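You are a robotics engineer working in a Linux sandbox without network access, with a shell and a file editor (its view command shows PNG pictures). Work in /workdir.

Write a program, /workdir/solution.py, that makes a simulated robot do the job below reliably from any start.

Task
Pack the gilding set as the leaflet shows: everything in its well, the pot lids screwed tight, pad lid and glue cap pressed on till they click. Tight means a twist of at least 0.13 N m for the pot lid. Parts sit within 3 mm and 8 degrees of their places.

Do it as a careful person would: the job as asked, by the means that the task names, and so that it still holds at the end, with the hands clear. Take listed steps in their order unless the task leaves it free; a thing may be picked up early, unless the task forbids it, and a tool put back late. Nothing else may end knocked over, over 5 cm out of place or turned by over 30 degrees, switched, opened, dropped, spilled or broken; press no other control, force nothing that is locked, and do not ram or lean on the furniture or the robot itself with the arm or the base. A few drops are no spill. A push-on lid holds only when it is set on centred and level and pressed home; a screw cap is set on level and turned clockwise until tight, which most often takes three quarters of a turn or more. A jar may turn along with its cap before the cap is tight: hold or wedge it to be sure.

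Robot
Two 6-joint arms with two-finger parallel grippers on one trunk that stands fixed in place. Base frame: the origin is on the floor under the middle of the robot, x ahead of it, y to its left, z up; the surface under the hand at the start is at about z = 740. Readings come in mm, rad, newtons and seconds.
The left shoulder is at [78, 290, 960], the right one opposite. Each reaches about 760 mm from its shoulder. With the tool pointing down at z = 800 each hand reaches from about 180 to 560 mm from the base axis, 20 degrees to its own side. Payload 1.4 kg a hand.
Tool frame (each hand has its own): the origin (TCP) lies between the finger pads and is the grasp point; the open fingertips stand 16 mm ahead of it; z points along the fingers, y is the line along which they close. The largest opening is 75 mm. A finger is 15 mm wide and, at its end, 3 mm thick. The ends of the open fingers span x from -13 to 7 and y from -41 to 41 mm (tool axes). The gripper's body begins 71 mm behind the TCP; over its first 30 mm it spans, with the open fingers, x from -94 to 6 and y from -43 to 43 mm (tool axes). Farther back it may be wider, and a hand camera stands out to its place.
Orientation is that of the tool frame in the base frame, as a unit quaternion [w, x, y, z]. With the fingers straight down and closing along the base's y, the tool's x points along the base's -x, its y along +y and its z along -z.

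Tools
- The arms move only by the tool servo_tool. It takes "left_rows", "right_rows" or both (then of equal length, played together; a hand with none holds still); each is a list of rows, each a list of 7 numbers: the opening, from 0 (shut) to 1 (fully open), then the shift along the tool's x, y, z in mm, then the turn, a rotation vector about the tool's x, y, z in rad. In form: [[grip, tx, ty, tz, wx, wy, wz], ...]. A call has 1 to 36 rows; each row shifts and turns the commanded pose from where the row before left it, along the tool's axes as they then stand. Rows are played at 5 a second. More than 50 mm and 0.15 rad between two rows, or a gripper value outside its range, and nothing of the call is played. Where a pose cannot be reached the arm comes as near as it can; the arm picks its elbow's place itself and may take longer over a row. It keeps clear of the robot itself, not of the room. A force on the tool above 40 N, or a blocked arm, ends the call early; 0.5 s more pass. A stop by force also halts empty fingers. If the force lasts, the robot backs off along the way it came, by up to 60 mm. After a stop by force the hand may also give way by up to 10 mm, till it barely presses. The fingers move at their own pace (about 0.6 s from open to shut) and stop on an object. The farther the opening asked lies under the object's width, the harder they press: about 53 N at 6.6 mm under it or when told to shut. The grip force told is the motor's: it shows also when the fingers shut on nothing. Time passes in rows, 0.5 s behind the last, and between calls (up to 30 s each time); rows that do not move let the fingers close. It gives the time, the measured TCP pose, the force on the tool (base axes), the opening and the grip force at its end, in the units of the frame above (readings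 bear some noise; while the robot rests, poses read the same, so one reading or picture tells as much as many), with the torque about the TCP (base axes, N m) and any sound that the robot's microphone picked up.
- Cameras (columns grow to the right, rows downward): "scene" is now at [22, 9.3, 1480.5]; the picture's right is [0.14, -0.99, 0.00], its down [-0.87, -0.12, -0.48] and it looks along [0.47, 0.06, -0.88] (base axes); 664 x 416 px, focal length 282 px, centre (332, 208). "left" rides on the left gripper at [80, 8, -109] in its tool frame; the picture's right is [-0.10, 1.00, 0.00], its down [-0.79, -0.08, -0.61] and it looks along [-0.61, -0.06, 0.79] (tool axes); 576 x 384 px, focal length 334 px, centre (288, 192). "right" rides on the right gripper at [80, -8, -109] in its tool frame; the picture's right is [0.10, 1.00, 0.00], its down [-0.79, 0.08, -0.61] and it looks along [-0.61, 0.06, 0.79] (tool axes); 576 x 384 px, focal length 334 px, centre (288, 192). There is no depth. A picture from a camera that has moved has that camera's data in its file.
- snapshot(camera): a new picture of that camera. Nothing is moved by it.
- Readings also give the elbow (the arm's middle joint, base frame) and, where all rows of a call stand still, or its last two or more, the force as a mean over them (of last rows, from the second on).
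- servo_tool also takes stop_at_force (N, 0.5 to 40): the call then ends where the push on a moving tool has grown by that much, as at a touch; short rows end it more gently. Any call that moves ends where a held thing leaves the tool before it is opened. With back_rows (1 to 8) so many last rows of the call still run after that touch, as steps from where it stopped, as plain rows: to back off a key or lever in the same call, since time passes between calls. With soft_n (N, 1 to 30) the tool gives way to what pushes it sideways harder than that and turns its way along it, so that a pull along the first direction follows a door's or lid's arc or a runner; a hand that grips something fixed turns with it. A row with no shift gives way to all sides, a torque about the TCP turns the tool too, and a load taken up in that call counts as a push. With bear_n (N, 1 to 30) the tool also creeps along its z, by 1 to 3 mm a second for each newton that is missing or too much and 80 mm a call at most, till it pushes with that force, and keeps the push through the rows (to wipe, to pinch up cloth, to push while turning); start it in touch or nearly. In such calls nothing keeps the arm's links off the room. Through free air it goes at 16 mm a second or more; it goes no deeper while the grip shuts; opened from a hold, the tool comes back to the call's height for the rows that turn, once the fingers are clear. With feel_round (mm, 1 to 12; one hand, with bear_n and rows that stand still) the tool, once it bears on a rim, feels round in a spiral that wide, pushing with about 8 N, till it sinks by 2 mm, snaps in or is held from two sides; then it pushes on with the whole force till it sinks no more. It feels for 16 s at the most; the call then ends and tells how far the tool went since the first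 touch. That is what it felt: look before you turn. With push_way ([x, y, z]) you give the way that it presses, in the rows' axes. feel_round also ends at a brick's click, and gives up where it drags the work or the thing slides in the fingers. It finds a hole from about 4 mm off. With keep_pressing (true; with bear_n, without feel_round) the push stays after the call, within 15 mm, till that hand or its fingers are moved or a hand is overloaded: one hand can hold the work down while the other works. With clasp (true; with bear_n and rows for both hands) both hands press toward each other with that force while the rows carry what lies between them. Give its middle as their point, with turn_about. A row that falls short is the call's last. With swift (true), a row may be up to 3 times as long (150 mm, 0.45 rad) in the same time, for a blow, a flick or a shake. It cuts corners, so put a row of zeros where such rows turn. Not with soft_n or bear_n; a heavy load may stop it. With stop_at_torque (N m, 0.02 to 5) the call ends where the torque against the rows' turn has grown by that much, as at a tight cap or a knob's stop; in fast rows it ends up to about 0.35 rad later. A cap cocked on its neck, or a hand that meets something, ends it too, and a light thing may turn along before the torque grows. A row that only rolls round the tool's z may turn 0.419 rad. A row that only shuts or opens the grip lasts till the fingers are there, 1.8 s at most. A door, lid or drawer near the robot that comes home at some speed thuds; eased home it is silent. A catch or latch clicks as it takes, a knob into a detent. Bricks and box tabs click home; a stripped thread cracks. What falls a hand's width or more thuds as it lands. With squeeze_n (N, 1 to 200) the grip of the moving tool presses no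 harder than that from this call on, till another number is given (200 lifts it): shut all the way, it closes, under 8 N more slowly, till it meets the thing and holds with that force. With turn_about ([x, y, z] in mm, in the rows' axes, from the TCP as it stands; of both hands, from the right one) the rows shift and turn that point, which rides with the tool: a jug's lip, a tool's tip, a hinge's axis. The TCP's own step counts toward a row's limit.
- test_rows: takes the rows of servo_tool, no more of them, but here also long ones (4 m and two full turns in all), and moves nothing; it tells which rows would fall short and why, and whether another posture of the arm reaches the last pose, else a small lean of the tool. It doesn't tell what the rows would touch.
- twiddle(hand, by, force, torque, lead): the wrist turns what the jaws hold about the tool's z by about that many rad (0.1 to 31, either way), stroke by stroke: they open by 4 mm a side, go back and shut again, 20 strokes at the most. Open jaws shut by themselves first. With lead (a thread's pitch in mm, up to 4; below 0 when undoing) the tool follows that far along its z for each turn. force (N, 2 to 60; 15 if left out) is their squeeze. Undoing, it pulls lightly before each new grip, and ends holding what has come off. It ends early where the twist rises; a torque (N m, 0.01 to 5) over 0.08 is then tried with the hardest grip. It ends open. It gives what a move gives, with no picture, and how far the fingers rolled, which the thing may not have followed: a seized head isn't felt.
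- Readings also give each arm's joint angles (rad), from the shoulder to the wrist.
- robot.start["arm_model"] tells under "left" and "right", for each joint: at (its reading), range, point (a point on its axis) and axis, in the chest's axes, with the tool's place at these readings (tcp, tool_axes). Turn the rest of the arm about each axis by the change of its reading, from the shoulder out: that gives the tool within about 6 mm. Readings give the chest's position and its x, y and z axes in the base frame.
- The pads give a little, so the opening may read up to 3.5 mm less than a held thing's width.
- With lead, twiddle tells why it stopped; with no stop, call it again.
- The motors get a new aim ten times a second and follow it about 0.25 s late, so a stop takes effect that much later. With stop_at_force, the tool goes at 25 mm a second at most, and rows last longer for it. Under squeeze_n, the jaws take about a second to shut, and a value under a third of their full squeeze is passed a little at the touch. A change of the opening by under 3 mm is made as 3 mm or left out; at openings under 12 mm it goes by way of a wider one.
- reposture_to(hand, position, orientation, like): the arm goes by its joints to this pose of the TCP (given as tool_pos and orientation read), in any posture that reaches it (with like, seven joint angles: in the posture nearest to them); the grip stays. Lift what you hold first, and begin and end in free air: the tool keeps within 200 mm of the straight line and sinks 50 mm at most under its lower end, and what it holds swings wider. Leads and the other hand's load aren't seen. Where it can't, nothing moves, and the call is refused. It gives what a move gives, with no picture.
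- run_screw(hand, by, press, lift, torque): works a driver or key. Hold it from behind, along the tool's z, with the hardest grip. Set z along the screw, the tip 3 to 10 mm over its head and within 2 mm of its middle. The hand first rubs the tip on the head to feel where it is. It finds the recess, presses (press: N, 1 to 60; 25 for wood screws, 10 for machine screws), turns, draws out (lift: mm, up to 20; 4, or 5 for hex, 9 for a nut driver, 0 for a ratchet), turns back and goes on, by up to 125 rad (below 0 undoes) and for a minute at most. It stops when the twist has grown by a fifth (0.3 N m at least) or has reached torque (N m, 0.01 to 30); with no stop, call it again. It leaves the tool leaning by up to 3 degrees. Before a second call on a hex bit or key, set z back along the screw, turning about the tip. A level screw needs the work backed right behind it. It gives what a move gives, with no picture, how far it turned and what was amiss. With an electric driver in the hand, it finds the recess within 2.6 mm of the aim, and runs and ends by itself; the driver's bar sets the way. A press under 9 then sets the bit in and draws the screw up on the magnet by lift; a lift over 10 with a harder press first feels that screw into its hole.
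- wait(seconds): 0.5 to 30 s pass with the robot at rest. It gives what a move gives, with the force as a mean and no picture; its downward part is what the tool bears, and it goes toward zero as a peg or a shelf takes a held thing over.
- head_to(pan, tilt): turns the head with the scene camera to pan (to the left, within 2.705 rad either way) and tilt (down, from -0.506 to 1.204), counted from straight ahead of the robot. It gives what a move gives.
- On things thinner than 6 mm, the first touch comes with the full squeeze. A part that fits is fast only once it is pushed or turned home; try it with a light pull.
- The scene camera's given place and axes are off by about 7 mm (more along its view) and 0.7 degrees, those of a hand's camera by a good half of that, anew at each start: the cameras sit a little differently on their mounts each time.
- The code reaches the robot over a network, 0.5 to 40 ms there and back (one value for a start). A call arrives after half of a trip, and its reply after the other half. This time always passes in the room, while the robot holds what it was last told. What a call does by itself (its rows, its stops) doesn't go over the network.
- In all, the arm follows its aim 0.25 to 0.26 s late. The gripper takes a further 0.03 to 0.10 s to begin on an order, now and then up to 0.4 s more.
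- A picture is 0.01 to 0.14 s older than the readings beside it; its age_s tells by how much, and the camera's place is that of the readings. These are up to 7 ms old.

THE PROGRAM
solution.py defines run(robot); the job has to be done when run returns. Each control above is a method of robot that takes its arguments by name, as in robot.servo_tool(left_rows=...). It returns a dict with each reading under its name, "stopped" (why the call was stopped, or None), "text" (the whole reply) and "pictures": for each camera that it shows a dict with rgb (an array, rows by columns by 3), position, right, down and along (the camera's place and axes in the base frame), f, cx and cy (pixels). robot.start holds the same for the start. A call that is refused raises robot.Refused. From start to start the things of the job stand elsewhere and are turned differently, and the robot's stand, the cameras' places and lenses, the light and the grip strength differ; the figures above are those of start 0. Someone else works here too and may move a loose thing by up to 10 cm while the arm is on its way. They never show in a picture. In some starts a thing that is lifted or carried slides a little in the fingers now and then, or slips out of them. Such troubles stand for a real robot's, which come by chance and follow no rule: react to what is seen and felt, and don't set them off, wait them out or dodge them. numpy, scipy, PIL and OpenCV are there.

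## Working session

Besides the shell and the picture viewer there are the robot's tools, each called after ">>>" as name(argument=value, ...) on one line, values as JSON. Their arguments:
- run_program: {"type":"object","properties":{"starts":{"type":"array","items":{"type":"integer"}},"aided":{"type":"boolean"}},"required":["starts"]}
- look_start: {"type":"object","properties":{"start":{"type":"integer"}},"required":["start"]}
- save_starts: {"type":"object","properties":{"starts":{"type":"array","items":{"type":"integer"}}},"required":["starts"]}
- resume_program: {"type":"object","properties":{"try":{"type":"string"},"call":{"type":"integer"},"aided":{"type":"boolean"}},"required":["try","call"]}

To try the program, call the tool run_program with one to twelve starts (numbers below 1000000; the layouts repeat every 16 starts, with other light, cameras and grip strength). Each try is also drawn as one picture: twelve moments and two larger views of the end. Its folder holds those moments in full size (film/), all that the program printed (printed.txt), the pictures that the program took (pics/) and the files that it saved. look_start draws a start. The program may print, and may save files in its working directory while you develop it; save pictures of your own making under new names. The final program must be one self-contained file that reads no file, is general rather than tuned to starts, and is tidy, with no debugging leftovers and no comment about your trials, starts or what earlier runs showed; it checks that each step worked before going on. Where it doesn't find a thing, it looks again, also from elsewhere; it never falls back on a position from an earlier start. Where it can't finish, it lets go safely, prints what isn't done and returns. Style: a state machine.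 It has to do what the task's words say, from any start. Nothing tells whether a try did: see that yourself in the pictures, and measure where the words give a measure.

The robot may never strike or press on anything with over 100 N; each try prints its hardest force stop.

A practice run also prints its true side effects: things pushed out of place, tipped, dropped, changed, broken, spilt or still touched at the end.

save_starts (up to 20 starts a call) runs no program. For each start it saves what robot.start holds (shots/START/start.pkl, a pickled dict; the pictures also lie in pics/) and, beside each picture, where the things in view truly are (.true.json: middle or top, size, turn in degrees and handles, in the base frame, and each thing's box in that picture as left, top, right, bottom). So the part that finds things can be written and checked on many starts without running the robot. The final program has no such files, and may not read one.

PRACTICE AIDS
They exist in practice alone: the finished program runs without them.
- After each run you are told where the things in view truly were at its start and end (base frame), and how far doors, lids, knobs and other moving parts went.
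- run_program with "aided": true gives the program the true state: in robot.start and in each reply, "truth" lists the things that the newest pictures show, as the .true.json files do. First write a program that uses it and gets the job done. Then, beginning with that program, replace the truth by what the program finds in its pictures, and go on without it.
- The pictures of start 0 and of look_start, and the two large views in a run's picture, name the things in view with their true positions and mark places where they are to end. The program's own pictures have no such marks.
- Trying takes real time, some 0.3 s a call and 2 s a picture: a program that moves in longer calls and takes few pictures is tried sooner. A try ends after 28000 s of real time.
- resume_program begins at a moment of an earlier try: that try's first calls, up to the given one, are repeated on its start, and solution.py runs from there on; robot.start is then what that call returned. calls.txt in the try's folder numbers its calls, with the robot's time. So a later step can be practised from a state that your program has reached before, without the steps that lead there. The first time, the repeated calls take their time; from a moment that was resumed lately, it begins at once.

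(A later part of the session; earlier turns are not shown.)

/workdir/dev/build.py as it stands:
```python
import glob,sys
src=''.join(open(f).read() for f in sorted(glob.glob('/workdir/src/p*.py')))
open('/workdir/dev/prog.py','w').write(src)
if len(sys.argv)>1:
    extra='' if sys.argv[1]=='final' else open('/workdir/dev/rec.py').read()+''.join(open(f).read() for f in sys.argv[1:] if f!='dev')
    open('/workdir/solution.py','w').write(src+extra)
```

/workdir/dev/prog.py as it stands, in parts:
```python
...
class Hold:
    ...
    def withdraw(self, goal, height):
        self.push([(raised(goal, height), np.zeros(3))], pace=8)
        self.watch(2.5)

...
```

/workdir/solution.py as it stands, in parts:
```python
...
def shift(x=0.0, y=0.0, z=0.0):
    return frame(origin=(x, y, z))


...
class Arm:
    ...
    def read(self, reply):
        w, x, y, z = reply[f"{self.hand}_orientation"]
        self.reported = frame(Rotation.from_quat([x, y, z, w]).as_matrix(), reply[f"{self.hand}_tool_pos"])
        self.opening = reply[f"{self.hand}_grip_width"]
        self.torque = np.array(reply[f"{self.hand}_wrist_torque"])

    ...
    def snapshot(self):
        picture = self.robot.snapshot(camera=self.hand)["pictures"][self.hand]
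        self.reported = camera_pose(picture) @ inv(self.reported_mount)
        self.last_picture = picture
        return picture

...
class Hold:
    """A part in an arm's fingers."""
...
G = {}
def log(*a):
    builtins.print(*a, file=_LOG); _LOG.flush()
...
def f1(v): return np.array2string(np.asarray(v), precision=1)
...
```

```bash
cd /workdir/dev; cat > x_c1.py <<'E'
_ls = leaflet_steps
def leaflet_steps(c): return [s for s in _ls(c) if s.name in ("pad", "pad lid", "dropper", "cap")]
_sh = Hold.slide_home
def _tr(arm):
    arm.snapshot(); return [(t["name"][:8], t["centre"], t["tilt"], t["yaw"]) for t in arm.robot.truth if "pad" in t["name"]]
def sh(self, goal, depth, back, heights, whim):
    if back < 0 and not G.get("tested"):
        G["tested"] = 1; rng = np.random.default_rng()
        for i in range(3):
            e = rng.normal(0, 1.0, 2)
            left = _sh(self, shift(*e, 0) @ goal, depth, back, heights, 6)
            log("!! TRIAL", f1(e), f"left {left:.1f}", _tr(self.arm))
            if self.arm.clicked: return 0
            self.withdraw(goal, 29)
    left = _sh(self, goal, depth, back, heights, whim)
    if back < 0: log("!! REAL", f"left {left:.1f}", _tr(self.arm))
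    return left
Hold.slide_home = sh
E
python build.py /workdir/dev/x_c1.py; python -c "import ast;ast.parse(open('/workdir/solution.py').read())"
```

```text
(no output)
```

>>> run_program(starts=[66,67,69,70,75,65], aided=true)

```text
start 66: the program ran to its end; ended at 522 s after 302 calls; force stops 0; side effects: none; picture: runs/031_start66/film.png
truly, at the start (base frame, mm): magenta flake pot middle [267.0, 374.0, 755.0], turned -12.0 degrees; gold flake pot middle [426.0, 411.0, 766.0], turned -52.0 degrees; blue flake pot middle [626.0, 421.0, 755.0], turned 94.0 degrees; green flake pot middle [335.0, 179.0, 766.0], turned 8.0 degrees; set sponge middle [264.0, -271.0, 752.0], turned 170.0 degrees; set sponge middle [335.0, -238.0, 763.0], turned 8.0 degrees; felt glue pad middle [631.0, -215.0, 749.0], turned 125.0 degrees; new star stamp middle [394.0, -252.0, 772.0], turned 150.0 degrees; new heart stamp middle [466.0, -240.0, 772.0], turned 59.0 degrees; tacky glue dropper middle [615.0, -22.0, 770.0], turned 146.0 degrees; stubby dusting brush middle [460.0, -326.0, 771.0], turned -121.0 degrees; pot lid middle [345.0, 394.0, 756.0], turned -167.0 degrees; pot lid middle [599.0, 216.0, 756.0], turned 157.0 degrees; pot lid middle [419.0, 309.0, 756.0], turned -69.0 degrees; pot lid middle [410.0, 496.0, 745.0], turned -111.0 degrees; glue pad lid middle [464.0, -170.0, 757.0], turned 158.0 degrees
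truly, at the end (base frame, mm): magenta flake pot middle [267.0, 374.0, 755.0], turned -12.0 degrees; gold flake pot middle [426.0, 411.0, 766.0], turned -52.0 degrees; blue flake pot middle [626.0, 421.0, 755.0], turned 94.0 degrees; green flake pot middle [335.0, 179.0, 766.0], turned 8.0 degrees; set sponge middle [264.0, -271.0, 752.0], turned 170.0 degrees; set sponge middle [335.0, -238.0, 763.0], turned 8.0 degrees; felt glue pad middle [447.0, 144.0, 772.0], turned -180.0 degrees; new star stamp middle [394.0, -252.0, 772.0], turned 150.0 degrees; new heart stamp middle [466.0, -240.0, 772.0], turned 59.0 degrees; tacky glue dropper middle [448.0, 18.0, 786.0], turned 91.0 degrees; stubby dusting brush middle [460.0, -326.0, 771.0], turned -121.0 degrees; pot lid middle [345.0, 394.0, 756.0], turned -167.0 degrees; pot lid middle [599.0, 216.0, 756.0], turned 157.0 degrees; pot lid middle [419.0, 309.0, 756.0], turned -69.0 degrees; pot lid middle [410.0, 496.0, 745.0], turned -111.0 degrees; dropper cap middle [448.0, 18.0, 809.0], turned 88.0 degrees

start 67: the program ran to its end; ended at 678 s after 357 calls; force stops 0; side effects: none; picture: runs/031_start67/film.png
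truly, at the start (base frame, mm): magenta flake pot middle [277.0, 407.0, 761.0], turned 110.0 degrees; gold flake pot middle [407.0, 350.0, 766.0], turned -90.0 degrees; blue flake pot middle [562.0, 309.0, 766.0], turned -141.0 degrees; green flake pot middle [301.0, 84.0, 766.0], turned -127.0 degrees; set sponge middle [403.0, -343.0, 758.0], turned -167.0 degrees; set sponge middle [347.0, -215.0, 763.0], turned -90.0 degrees; felt glue pad middle [368.0, 120.0, 760.0], turned 108.0 degrees; new star stamp middle [356.0, -276.0, 772.0], turned -132.0 degrees; new heart stamp middle [473.0, -299.0, 772.0], turned 25.0 degrees; stubby dusting brush middle [290.0, -339.0, 771.0], turned 146.0 degrees; pot lid middle [332.0, 350.0, 756.0], turned -90.0 degrees; pot lid middle [473.0, 278.0, 756.0], turned -147.0 degrees; pot lid middle [383.0, 427.0, 754.0], turned -44.0 degrees; pot lid middle [568.0, 232.0, 756.0], turned 81.0 degrees; glue pad lid middle [454.0, -216.0, 757.0], turned -104.0 degrees; dropper cap middle [295.0, -191.0, 759.0], turned -13.0 degrees
truly, at the end (base frame, mm): magenta flake pot middle [276.0, 407.0, 761.0], turned 109.0 degrees; gold flake pot middle [407.0, 350.0, 766.0], turned -90.0 degrees; blue flake pot middle [562.0, 309.0, 766.0], turned -141.0 degrees; green flake pot middle [301.0, 84.0, 766.0], turned -127.0 degrees; set sponge middle [403.0, -344.0, 758.0], turned -167.0 degrees; set sponge middle [347.0, -215.0, 763.0], turned -90.0 degrees; felt glue pad middle [447.0, 94.0, 772.0], turned 90.0 degrees; new star stamp middle [356.0, -276.0, 772.0], turned -132.0 degrees; new heart stamp middle [473.0, -299.0, 772.0], turned 25.0 degrees; tacky glue dropper middle [448.0, -32.0, 786.0], turned 84.0 degrees; stubby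 dusting brush middle [290.0, -339.0, 771.0], turned 146.0 degrees; pot lid middle [332.0, 350.0, 756.0], turned -90.0 degrees; pot lid middle [473.0, 278.0, 756.0], turned -147.0 degrees; pot lid middle [383.0, 427.0, 754.0], turned -44.0 degrees; pot lid middle [568.0, 232.0, 756.0], turned 81.0 degrees; glue pad lid middle [447.0, 94.0, 779.0], turned -90.0 degrees

start 69: the program ran to its end; ended at 593 s after 332 calls; force stops 0; side effects: none; picture: runs/031_start69/film.png
truly, at the start (base frame, mm): magenta flake pot middle [329.0, 452.0, 762.0], turned 41.0 degrees; gold flake pot middle [457.0, 400.0, 766.0], turned -90.0 degrees; green flake pot middle [362.0, 241.0, 766.0], turned -120.0 degrees; set sponge middle [650.0, -64.0, 763.0], turned 20.0 degrees; set sponge middle [397.0, -165.0, 763.0], turned -90.0 degrees; felt glue pad middle [687.0, -159.0, 749.0], turned -18.0 degrees; new star stamp middle [420.0, -222.0, 772.0], turned -63.0 degrees; new heart stamp middle [555.0, -168.0, 772.0], turned -86.0 degrees; tacky glue dropper middle [639.0, 118.0, 781.0], turned 106.0 degrees; stubby dusting brush middle [368.0, -296.0, 771.0], turned 78.0 degrees; pot lid middle [448.0, 456.0, 756.0], turned 148.0 degrees; pot lid middle [337.0, 88.0, 755.0], turned -49.0 degrees; pot lid middle [328.0, 170.0, 752.0], turned 1.0 degrees; pot lid middle [537.0, 461.0, 756.0], turned -118.0 degrees; glue pad lid middle [505.0, -214.0, 757.0], turned 101.0 degrees; dropper cap middle [423.0, -79.0, 759.0], turned 109.0 degrees
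truly, at the end (base frame, mm): magenta flake pot middle [328.0, 452.0, 762.0], turned 40.0 degrees; gold flake pot middle [457.0, 400.0, 766.0], turned -90.0 degrees; blue flake pot middle [650.0, 389.0, 766.0], turned 150.0 degrees; green flake pot middle [362.0, 241.0, 766.0], turned -120.0 degrees; set sponge middle [650.0, -64.0, 763.0], turned 20.0 degrees; set sponge middle [397.0, -165.0, 763.0], turned -90.0 degrees; felt glue pad middle [496.0, 143.0, 772.0], turned -89.0 degrees; new star stamp middle [420.0, -222.0, 772.0], turned -63.0 degrees; new heart stamp middle [555.0, -168.0, 772.0], turned -86.0 degrees; tacky glue dropper middle [497.0, 17.0, 786.0], turned 59.0 degrees; stubby dusting brush middle [368.0, -296.0, 771.0], turned 78.0 degrees; pot lid middle [448.0, 456.0, 756.0], turned 148.0 degrees; pot lid middle [337.0, 88.0, 755.0], turned -49.0 degrees; pot lid middle [328.0, 170.0, 752.0], turned 2.0 degrees; pot lid middle [537.0, 461.0, 756.0], turned -118.0 degrees; dropper cap middle [497.0, 17.0, 809.0], turned 146.0 degrees

start 70: the program ran to its end; ended at 559 s after 298 calls; force stops 0; side effects: none; picture: runs/031_start70/film.png
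truly, at the start (base frame, mm): magenta flake pot middle [222.0, 298.0, 760.0], turned -176.0 degrees; gold flake pot middle [359.0, 441.0, 766.0], turned -70.0 degrees; blue flake pot middle [456.0, 490.0, 761.0], turned 145.0 degrees; green flake pot middle [297.0, 102.0, 766.0], turned 175.0 degrees; set sponge middle [280.0, -322.0, 752.0], turned 118.0 degrees; set sponge middle [337.0, -176.0, 763.0], turned -114.0 degrees; felt glue pad middle [534.0, -101.0, 760.0], turned 86.0 degrees; new star stamp middle [329.0, -247.0, 772.0], turned 109.0 degrees; new heart stamp middle [447.0, -255.0, 772.0], turned -58.0 degrees; tacky glue dropper middle [535.0, 159.0, 781.0], turned -77.0 degrees; stubby dusting brush middle [467.0, -332.0, 771.0], turned -116.0 degrees; pot lid middle [282.0, 400.0, 756.0], turned -90.0 degrees; pot lid middle [418.0, 372.0, 756.0], turned -161.0 degrees; pot lid middle [222.0, 389.0, 745.0], turned -97.0 degrees; pot lid middle [556.0, 325.0, 755.0], turned 43.0 degrees; glue pad lid middle [457.0, -192.0, 757.0], turned -123.0 degrees
truly, at the end (base frame, mm): magenta flake pot middle [222.0, 298.0, 760.0], turned -176.0 degrees; gold flake pot middle [359.0, 441.0, 766.0], turned -70.0 degrees; blue flake pot middle [456.0, 490.0, 761.0], turned 145.0 degrees; green flake pot middle [297.0, 102.0, 766.0], turned 175.0 degrees; set sponge middle [280.0, -322.0, 752.0], turned 118.0 degrees; set sponge middle [337.0, -176.0, 763.0], turned -114.0 degrees; felt glue pad middle [397.0, 145.0, 772.0], turned 90.0 degrees; new star stamp middle [329.0, -247.0, 772.0], turned 109.0 degrees; new heart stamp middle [447.0, -255.0, 772.0], turned -58.0 degrees; tacky glue dropper middle [397.0, 19.0, 786.0], turned -121.0 degrees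; stubby dusting brush middle [467.0, -332.0, 771.0], turned -116.0 degrees; pot lid middle [282.0, 400.0, 756.0], turned -90.0 degrees; pot lid middle [418.0, 372.0, 756.0], turned -161.0 degrees; pot lid middle [222.0, 389.0, 745.0], turned -97.0 degrees; pot lid middle [557.0, 325.0, 755.0], turned 43.0 degrees; glue pad lid middle [397.0, 145.0, 779.0], turned -90.0 degrees

start 75: the program ran to its end; ended at 731 s after 384 calls; force stops 0; side effects: none; picture: runs/031_start75/film.png
truly, at the start (base frame, mm): magenta flake pot middle [407.0, 496.0, 755.0], turned -110.0 degrees; gold flake pot middle [371.0, 360.0, 766.0], turned -162.0 degrees; blue flake pot middle [493.0, 303.0, 766.0], turned -27.0 degrees; green flake pot middle [551.0, 435.0, 766.0], turned 178.0 degrees; set sponge middle [279.0, 71.0, 763.0], turned 156.0 degrees; set sponge middle [290.0, -217.0, 763.0], turned -8.0 degrees; felt glue pad middle [413.0, -325.0, 749.0], turned -78.0 degrees; new star stamp middle [357.0, -234.0, 772.0], turned -20.0 degrees; new heart stamp middle [404.0, -252.0, 772.0], turned -146.0 degrees; tacky glue dropper middle [541.0, 141.0, 781.0], turned -77.0 degrees; stubby dusting brush middle [346.0, -151.0, 782.0], turned -48.0 degrees; pot lid middle [340.0, 433.0, 756.0], turned -37.0 degrees; pot lid middle [493.0, 457.0, 756.0], turned 125.0 degrees; pot lid middle [265.0, 195.0, 756.0], turned -137.0 degrees; pot lid middle [207.0, 345.0, 745.0], turned 71.0 degrees; glue pad lid middle [445.0, -179.0, 757.0], turned 115.0 degrees
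truly, at the end (base frame, mm): magenta flake pot middle [407.0, 496.0, 755.0], turned -110.0 degrees; gold flake pot middle [371.0, 360.0, 766.0], turned -162.0 degrees; blue flake pot middle [493.0, 303.0, 766.0], turned -27.0 degrees; green flake pot middle [551.0, 435.0, 766.0], turned 178.0 degrees; set sponge middle [279.0, 71.0, 763.0], turned 156.0 degrees; set sponge middle [290.0, -217.0, 763.0], turned -8.0 degrees; felt glue pad middle [397.0, 144.0, 772.0], turned 0.0 degrees; new star stamp middle [357.0, -234.0, 772.0], turned -20.0 degrees; new heart stamp middle [404.0, -252.0, 772.0], turned -146.0 degrees; tacky glue dropper middle [396.0, 19.0, 786.0], turned -167.0 degrees; stubby dusting brush middle [346.0, -151.0, 782.0], turned -48.0 degrees; pot lid middle [340.0, 433.0, 756.0], turned -37.0 degrees; pot lid middle [493.0, 457.0, 756.0], turned 125.0 degrees; pot lid middle [265.0, 195.0, 756.0], turned -137.0 degrees; pot lid middle [207.0, 345.0, 745.0], turned 71.0 degrees; dropper cap middle [396.0, 19.0, 809.0], turned 10.0 degrees

start 65: the program ran to its end; ended at 616 s after 344 calls; force stops 0; side effects: none; picture: runs/031_start65/film.png
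truly, at the start (base frame, mm): magenta flake pot middle [569.0, 249.0, 766.0], turned -127.0 degrees; gold flake pot middle [400.0, 312.0, 766.0], turned -46.0 degrees; blue flake pot middle [464.0, 336.0, 766.0], turned 80.0 degrees; green flake pot middle [376.0, 233.0, 766.0], turned 38.0 degrees; set sponge middle [332.0, -163.0, 763.0], turned -32.0 degrees; set sponge middle [347.0, -265.0, 763.0], turned -90.0 degrees; felt glue pad middle [488.0, -411.0, 749.0], turned -69.0 degrees; new star stamp middle [412.0, -279.0, 772.0], turned -48.0 degrees; new heart stamp middle [515.0, -347.0, 772.0], turned 77.0 degrees; tacky glue dropper middle [643.0, -278.0, 752.0], turned 92.0 degrees; stubby dusting brush middle [632.0, -402.0, 754.0], turned 56.0 degrees; pot lid middle [332.0, 300.0, 756.0], turned -90.0 degrees; pot lid middle [365.0, 110.0, 756.0], turned -123.0 degrees; pot lid middle [287.0, 106.0, 755.0], turned -66.0 degrees; pot lid middle [552.0, 358.0, 756.0], turned 117.0 degrees; glue pad lid middle [487.0, -279.0, 757.0], turned -46.0 degrees
truly, at the end (base frame, mm): magenta flake pot middle [569.0, 249.0, 766.0], turned -127.0 degrees; gold flake pot middle [400.0, 312.0, 766.0], turned -47.0 degrees; blue flake pot middle [464.0, 336.0, 766.0], turned 80.0 degrees; green flake pot middle [376.0, 233.0, 766.0], turned 38.0 degrees; set sponge middle [332.0, -163.0, 763.0], turned -32.0 degrees; set sponge middle [347.0, -265.0, 763.0], turned -90.0 degrees; felt glue pad middle [448.0, 45.0, 772.0], turned -90.0 degrees; new star stamp middle [412.0, -279.0, 772.0], turned -48.0 degrees; new heart stamp middle [515.0, -347.0, 772.0], turned 77.0 degrees; tacky glue dropper middle [448.0, -82.0, 786.0], turned 171.0 degrees; stubby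 dusting brush middle [632.0, -402.0, 754.0], turned 56.0 degrees; pot lid middle [332.0, 300.0, 756.0], turned -90.0 degrees; pot lid middle [365.0, 110.0, 756.0], turned -123.0 degrees; pot lid middle [287.0, 106.0, 755.0], turned -66.0 degrees; pot lid middle [552.0, 358.0, 756.0], turned 117.0 degrees; glue pad lid middle [448.0, 45.0, 779.0], turned -89.0 degrees
```

```bash
cd /workdir; ls runs | tail -20; for f in runs/031_start*/log.txt; do echo == $f; grep '!!' $f | cut -c1-220; done
```

```text
028_start63
029_start64
029_start65
029_start66
029_start67
029_start68
029_start69
029_start70
029_start71
029_start72
029_start74
029_start75
029_start77
030_start71
031_start65
031_start66
031_start67
031_start69
031_start70
031_start75
== runs/031_start65/log.txt
!! TRIAL [-0.7  0.7] left 8.2 [('felt glu', [448.0, 43.0, 772.0], 1, -90.0), ('glue pad', [450.0, 46.0, 788.0], 1, -89.0)]
!! TRIAL [-0.9 -0.8] left 0.4 [('felt glu', [448.0, 43.0, 772.0], 0, -90.0), ('glue pad', [448.0, 43.0, 780.0], 1, -90.0)]
!! TRIAL [-1.4 -0.3] left 0.7 [('felt glu', [448.0, 44.0, 772.0], 0, -90.0), ('glue pad', [449.0, 44.0, 780.0], 0, -89.0)]
!! REAL left 8.4 [('felt glu', [448.0, 43.0, 772.0], 1, -90.0), ('glue pad', [453.0, 45.0, 788.0], 1, -89.0)]
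!! REAL left 0.6 [('felt glu', [448.0, 44.0, 772.0], 0, -90.0), ('glue pad', [449.0, 44.0, 780.0], 1, -89.0)]
== runs/031_start66/log.txt
!! TRIAL [-0.9 -2.5] left 0.1 [('felt glu', [446.0, 145.0, 772.0], 0, -180.0), ('glue pad', [445.0, 145.0, 780.0], 2, 180.0)]
!! TRIAL [-1.4 -0.9] left 0.8 [('felt glu', [447.0, 144.0, 772.0], 0, -180.0), ('glue pad', [447.0, 143.0, 780.0], 1, -180.0)]
!! TRIAL [-1.1 -0.6] left 0.8 [('felt glu', [447.0, 143.0, 772.0], 0, -180.0), ('glue pad', [448.0, 143.0, 780.0], 1, -180.0)]
!! REAL left 0.7 [('felt glu', [448.0, 143.0, 772.0], 0, 180.0), ('glue pad', [448.0, 143.0, 780.0], 1, -180.0)]
== runs/031_start67/log.txt
!! TRIAL [0.3 0. ] left -1.2 [('felt glu', [447.0, 94.0, 772.0], 0, 90.0), ('glue pad', [447.0, 94.0, 780.0], 2, -90.0)]
!! TRIAL [0.3 1.3] left 1.3 [('felt glu', [448.0, 93.0, 772.0], 0, 90.0), ('glue pad', [450.0, 91.0, 783.0], 1, -90.0)]
!! TRIAL [-0.5  0.4] left -0.4 [('felt glu', [448.0, 93.0, 772.0], 0, 90.0), ('glue pad', [448.0, 92.0, 780.0], 1, -90.0)]
!! REAL left 1.4 [('felt glu', [447.0, 93.0, 772.0], 0, 90.0), ('glue pad', [449.0, 91.0, 783.0], 1, -90.0)]
!! REAL left -0.3 [('felt glu', [447.0, 93.0, 772.0], 0, 90.0), ('glue pad', [447.0, 93.0, 780.0], 1, -90.0)]
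== runs/031_start69/log.txt
!! pad into its well: it is not where it was
!! TRIAL [ 1.4 -1.5] left 1.8 [('felt glu', [498.0, 143.0, 772.0], 0, -90.0), ('glue pad', [499.0, 143.0, 780.0], 0, -90.0)]
!! TRIAL [-0.5  0.1] left 2.3 [('felt glu', [498.0, 143.0, 772.0], 0, -90.0), ('glue pad', [498.0, 143.0, 780.0], 1, -90.0)]
!! TRIAL [-0.8 -0.3] left 1.2 [('felt glu', [498.0, 143.0, 772.0], 0, -90.0), ('glue pad', [498.0, 143.0, 780.0], 1, -90.0)]
!! REAL left 1.9 [('felt glu', [497.0, 143.0, 772.0], 0, -90.0), ('glue pad', [497.0, 142.0, 780.0], 0, -90.0)]
== runs/031_start70/log.txt
!! TRIAL [0.9 0.5] left 1.0 [('felt glu', [397.0, 145.0, 772.0], 0, 90.0), ('glue pad', [397.0, 145.0, 780.0], 1, -90.0)]
!! TRIAL [1.9 0.1] left 0.8 [('felt glu', [397.0, 145.0, 772.0], 0, 90.0), ('glue pad', [397.0, 146.0, 780.0], 1, -90.0)]
!! TRIAL [ 0.4 -0.5] left 8.7 [('felt glu', [397.0, 144.0, 772.0], 1, 90.0), ('glue pad', [401.0, 150.0, 788.0], 1, -90.0)]
!! REAL left 0.5 [('felt glu', [397.0, 145.0, 772.0], 0, 90.0), ('glue pad', [398.0, 145.0, 780.0], 1, -90.0)]
== runs/031_start75/log.txt
!! TRIAL [-1.2 -0.7] left 2.5 [('felt glu', [397.0, 145.0, 772.0], 1, 0.0), ('glue pad', [398.0, 146.0, 783.0], 1, -90.0)]
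!! TRIAL [0.5 0.5] left 0.3 [('felt glu', [398.0, 144.0, 772.0], 0, 0.0), ('glue pad', [397.0, 144.0, 780.0], 1, -89.0)]
!! TRIAL [0.4 0.5] left 3.0 [('felt glu', [397.0, 144.0, 772.0], 0, 0.0), ('glue pad', [398.0, 147.0, 783.0], 0, -90.0)]
!! REAL left 8.2 [('felt glu', [397.0, 143.0, 772.0], 0, 0.0), ('glue pad', [400.0, 151.0, 788.0], 2, -89.0)]
!! REAL left 7.7 [('felt glu', [397.0, 143.0, 772.0], 1, 0.0), ('glue pad', [399.0, 149.0, 788.0], 2, -89.0)]
!! REAL left -0.0 [('felt glu', [398.0, 143.0, 772.0], 0, 0.0), ('glue pad', [398.0, 143.0, 780.0], 1, -90.0)]
!! INSERT: no clear way
!! RECOVER: no clear way
!! RECOVER: no clear way
```

```bash
cd /workdir; wc -l src/*.py; cat dev/build.py; cat dev/rec.py; cat dev/plans.py
```

```text
   213 src/p1_geometry.py
   397 src/p2_vision.py
   175 src/p3_parts.py
   132 src/p4_room.py
   175 src/p4b_finding.py
   238 src/p5_arm.py
   145 src/p6_planning.py
   299 src/p7_bench.py
   214 src/p8_handling.py
   342 src/p9_job.py
  2330 total
import glob,sys
src=''.join(open(f).read() for f in sorted(glob.glob('/workdir/src/p*.py')))
open('/workdir/dev/prog.py','w').write(src)
if len(sys.argv)>1:
    extra='' if sys.argv[1]=='final' else open('/workdir/dev/rec.py').read()+''.join(open(f).read() for f in sys.argv[1:] if f!='dev')
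    open('/workdir/solution.py','w').write(src+extra)


# ---- development recorder
import pickle, time, io, os, sys, builtins
np.set_printoptions(precision=2, suppress=True, linewidth=200)
_LOG = open("log.txt", "w"); _REC = open("rec.pkl", "wb"); _T0 = time.time()
NAMES={'pot lid':'lid','set sponge':'sponge','felt glue pad':'pad','glue pad lid':'pad lid','new star stamp':'star','new heart stamp':'heart','stubby dusting brush':'brush','tacky glue dropper':'dropper','dropper cap':'cap',**{f'{c} flake pot':f'{c} pot' for c in('magenta','gold','blue','green')}}
G = {}
def log(*a):
    builtins.print(*a, file=_LOG); _LOG.flush()
def print(*a): log("!!", *a)
def rec(**k):
    pickle.dump(k, _REC); _REC.flush()
def fmt(v): return np.array2string(np.asarray(v) * [1, 1, 1, 57.3, 57.3, 57.3], precision=1)
def f1(v): return np.array2string(np.asarray(v), precision=1)
class Spy:
    def __init__(s, robot): s._r = robot; s.start = robot.start; s.n = 0; s.t = 0; s.truth = robot.start.get("truth"); s.last = robot.start; s.Refused = robot.Refused; s.k = 0; s.name = os.path.basename(os.getcwd())
    def __getattr__(s, name):
        f = getattr(s._r, name)
        def call(**k):
            s.n += 1
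            r = f(**k); s.t = r.get("time_s", s.t)
            if name != "snapshot":
                s.last = r
                extra = [l for l in r["text"].split("\n") if not l.startswith(("time_s", "left_", "right_", "chest", "head pan", "left joints allow", "right joints allow", "truth"))]
                if extra or r.get("stopped"): log(f"  [{s.n} {s.t}] {name}", {a: b for a, b in k.items() if "rows" not in a}, "STOP:", r.get("stopped"), "|", " / ".join(extra)[:400])
            else:
                s.truth = r.get("truth"); p = r["pictures"][k["camera"]]
                os.makedirs("p", exist_ok=True); cv2.imwrite(f"p/{s.n}.png", p["rgb"][..., ::-1])
                rec(kind="pic", n=s.n, cam=k["camera"], meta={a: b for a, b in p.items() if a != "rgb"}, truth=r.get("truth"))
            return r
        return call
def truth_of(part):
    job = G["job"]; tray = job.bench.room.tray
    c = [t for t in job.robot.truth or [] if NAMES.get(t["name"]) == part.kind.name]
    if not c: return ""
    W = tray @ inv(upright(*np.round((tray[:2, 3] - [32, 0]) / 50) * 50 + [32, 0], 768, -np.pi / 2))
    t = min(c, key=lambda t: norm(place_of(W, t["centre"]) - part.middle))
    return f"est-true {f1(part.middle - place_of(W, t['centre']))} tilt {57.3*lean(part.pose):.0f}/{t['tilt']} yaw {57.3*(heading(part.pose)-heading(W)):.0f}/{t['yaw']:.0f}"
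def spy(cls, name):
    def deco(after):
        old = getattr(cls, name)
        def new(self, *a, **k):
            r = old(self, *a, **k); after(self, r, *a, **k); return r
        setattr(cls, name, new)
    return deco
def N(): return G["job"].robot.n
@spy(Arm, "look")
def _(self, v):
    v.n = N(); rec(kind="view", n=v.n, hand=self.hand, pose=v.pose, mount=self.mount, opening=self.opening, balance=self.balance, reported=self.reported, play=self.play.copy())
@spy(Bench, "look")
def _(self, v, arm, *a, **k): rec(kind="placed", n=v.n, pose=v.pose, placed=v.placed); G["look"] = f"v{v.n}{'' if v.placed else ' unplaced'} drift {fmt(arm.drift)}"
def fit_note(tag, part, extra):
    log(f"   {tag} {part.kind.name} {G.get('look')} {extra} {truth_of(part)}"); rec(kind="fit", tag=tag, n=int(G["look"].split()[0][1:]), name=part.kind.name, pose=part.pose, width=part.kind.width)
@spy(Bench, "find_again")
def _(self, s, view, part): fit_note("again", s or part, s and f"r{s.rating:.2f} moved {norm(s.middle - part.middle):.0f}")
@spy(Bench, "triangulate")
def _(self, r, part, view): fit_note("tri", part, " ".join(f"[r{s.rating:.2f} {f1(s.middle - part.middle)} {57.3*lean(s.pose):.0f}]" for s in G["ff"][-3:]))
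@spy(Bench, "keep_in_sight")
def _(self, ok, arm, part, reach): fit_note("keep", part, f"{ok} r{G['ff'][-1].rating:.2f}")
@spy(Bench, "follow_part")
def _(self, s, *a): G["ff"] = G.get("ff", [])[-3:] + [s]
@spy(Bench, "sits_at")
def _(self, ok, view, part, goal): fit_note("sits", part, f"{ok} " + " ".join(f"[r{s.rating:.2f} e{s.evidence:.1f} {f1(s.middle - place_of(goal, s.kind.middle))} {57.3*lean(s.pose):.0f}]" for s in G["ff"]))
@spy(Bench, "adopt")
def _(self, r, s): log("   adopted", [(p.kind.name, round(float(p.rating), 2)) for p in self.parts if p in s], "missing", [k.name for k in self.missing_kinds(self.parts)])
@spy(Bench, "find_room")
def _(self, r, *a): log("room", r, self.room and self.room.tray[:3, 3]); self.room and rec(kind="room", tray=self.room.tray, leaflet=self.room.leaflet, start_truth=self.robot.start.get("truth"))
@spy(Planner, "plan")
def _(self, t, goal): log("   plan", t and f"{t.arm.hand} final {t.final} w {t.width:.0f}/{t.opening:.0f} pitch {57.3*np.arctan2(np.hypot(*t.grasp[:2,2]), -t.grasp[2,2]) * np.sign(-t.grasp[2,0]):.0f} z {t.grasp[2,3]:.0f} to {f1(t.target[:3,3])} margins {t.arm.margin(squared_up(self.part) @ t.grasp):.1f} {t.arm.margin(t.target @ t.grasp):.1f}")
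_watch = Hold.watch
def _w(self, *a, **k):
    h = self.held @ shift(*self.kind.middle); f = _watch(self, *a, **k)
    fit_note("watch", Part(self.kind, self.part.pose), f"s{f.share:.2f} n{f.count:.0f} moved {fmt(gap(h, self.held @ shift(*self.kind.middle)))}"); return f
Hold.watch = _w
@spy(Hold, "__init__")
def _(self, r, bench, arm, part, width): log("   gripped", arm.opening, "off plan", fmt(gap(inv(G["job"].transfer.grasp) @ inv(squared_up(part)) @ part.pose, self.held)))
def forces(arm):
    r = arm.robot.last; return f"F {f1(r[arm.hand + '_ft_force'])} T {np.array(r[arm.hand + '_wrist_torque'])} w {arm.opening}"
@spy(Hold, "push")
def _(self, r, stages, point=(0, 0, 0), *a, **k): log(f"     push [{N()}] {f1(stages[-1][1])} err {fmt(gap(G['job'].transfer.target @ shift(*point), self.pose @ shift(*point)))} {forces(self.arm)}")
@spy(Arm, "push")
def _(self, r, stages, *a, **k):
    if G.get("state") == "screw" and self.grip == 0: log(f"     turn [{N()}] {len(stages)} err {fmt(gap(stages[-1][0], self.pose))} {forces(self)}")
class _P(pickle.Pickler):
    def persistent_id(s, o):
        if isinstance(o, Spy): return "robot"
        if isinstance(o, Kind): return ("kind", o.name, o.width, o.size[0])
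        if isinstance(o, type) and globals().get(o.__name__) is o and o.__module__ == __name__: return ("class", o.__name__)
class _U(pickle.Unpickler):
    def persistent_load(s, i):
        if i == "robot": return s.robot
        return globals()[i[1]] if i[0] == "class" else KINDS[i[1]] if i[1] != "sponge" or i[2:] in ((17,), (17, 51)) else sponge_kind(i[3] if len(i) > 3 else 51, i[2])
def _state(name):
    old = getattr(Job, name)
    def new(self):
        G["job"] = self; G["state"] = name
        if name == "choose" and (self.robot.t > 3000 or sum(s.failures for s in self.steps) > 7): log("!! GIVING UP"); return State.FINISH
        log(f"{name.upper()} [{N()}] t{self.robot.t:.0f} real{time.time() - _T0:.0f}", self.step or "")
        os.makedirs("ck", exist_ok=True)
        with open(f"ck/{N()}_{name}.pkl", "wb") as f: _P(f).dump(self)
        try: return old(self)
        except Exception as e:
            if not isinstance(e, Mishap): import traceback; log('!! TRACE', traceback.format_exc())
            raise
    setattr(Job, name, new)
for _s in State:
    if _s is not State.DONE: _state(_s.name.lower())
def restore(robot, run, n, name):
    robot = Spy(robot); robot.n = n
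    u = _U(open(f"/workdir/runs/{run}/ck/{n}_{name}.pkl", "rb")); u.robot = robot; job = G["job"] = u.load()
    job.bench.room and rec(kind="room", tray=job.bench.room.tray, leaflet=job.bench.room.leaflet)
    return job
def run(robot):
    Job(Spy(robot)).run()
from data import *
import sys,os,time
CK={int(r.split('start')[1])%16:(os.path.basename(r),0,'final') for r in sorted(glob.glob('/workdir/runs/0*_start*')) if os.path.exists(r+'/ck/0_final.pkl')}
def first(run):
    n=min(int(f.split('_')[0]) for f in os.listdir(f'/workdir/runs/{run}/ck') if 'choose' in f); return run,n,'choose'
for k,r in {0:'024_start16',1:'026_start33',3:'026_start19',6:'026_start22'}.items():
    if k not in CK: CK[k]=first(r)
def simulate(L,only=None):
    job=checkpoint(*CK[L]); b=job.bench; b.room=Room(b.room.tray,b.room.leaflet); out=[]
    for step in job.steps:
        job.step=step; goal=job.goal(step)
        free=[p for p in b.parts if p.kind.name==step.name and all(o.part is not p for o in job.steps)]
        step.part=part=min(free,key=lambda p:norm(p.middle-goal[:3,3])); s=''; at=part.middle.round()
        for i in range(5 if only is None or step.name in only else 0):
            part.pose=squared_up(part); t0=time.time()
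            t=Planner(b.arms,b.room,job.work_heights(),part,b.random,0).plan(goal)
            if t is None: s+=f'FAIL{at[:2]}'; break
            P=part.pose@t.grasp; s+=t.arm.hand[0]+f'{57.3*np.arccos(-P[2,2]):.0f}'
            if t.width!=part.kind.width: s+='E'
            if t.opening>t.width+15: s+='S'
            if t.arm.margin(P)<1.5: s+='!'
            if time.time()-t0>6: s+=f'({time.time()-t0:.0f}s)'
            part.pose=t.target
            if t.final: break
        part.pose=goal
        if step.name=='lid' and only is None:
            p=plan_strokes(b.arms,job.work_heights(),goal,b.random,0); s+='/'+('NONE' if p is None else p[0].hand[0]+str(len(p[1])))
        if s: out.append(f'{step.name[:5]}:{s}')
    print(L,' '.join(out),flush=True)
if __name__=='__main__':
    for L in map(int,sys.argv[1].split(',')) if sys.argv[1]!='all' else sorted(CK): simulate(L,sys.argv[2:] or None)
```

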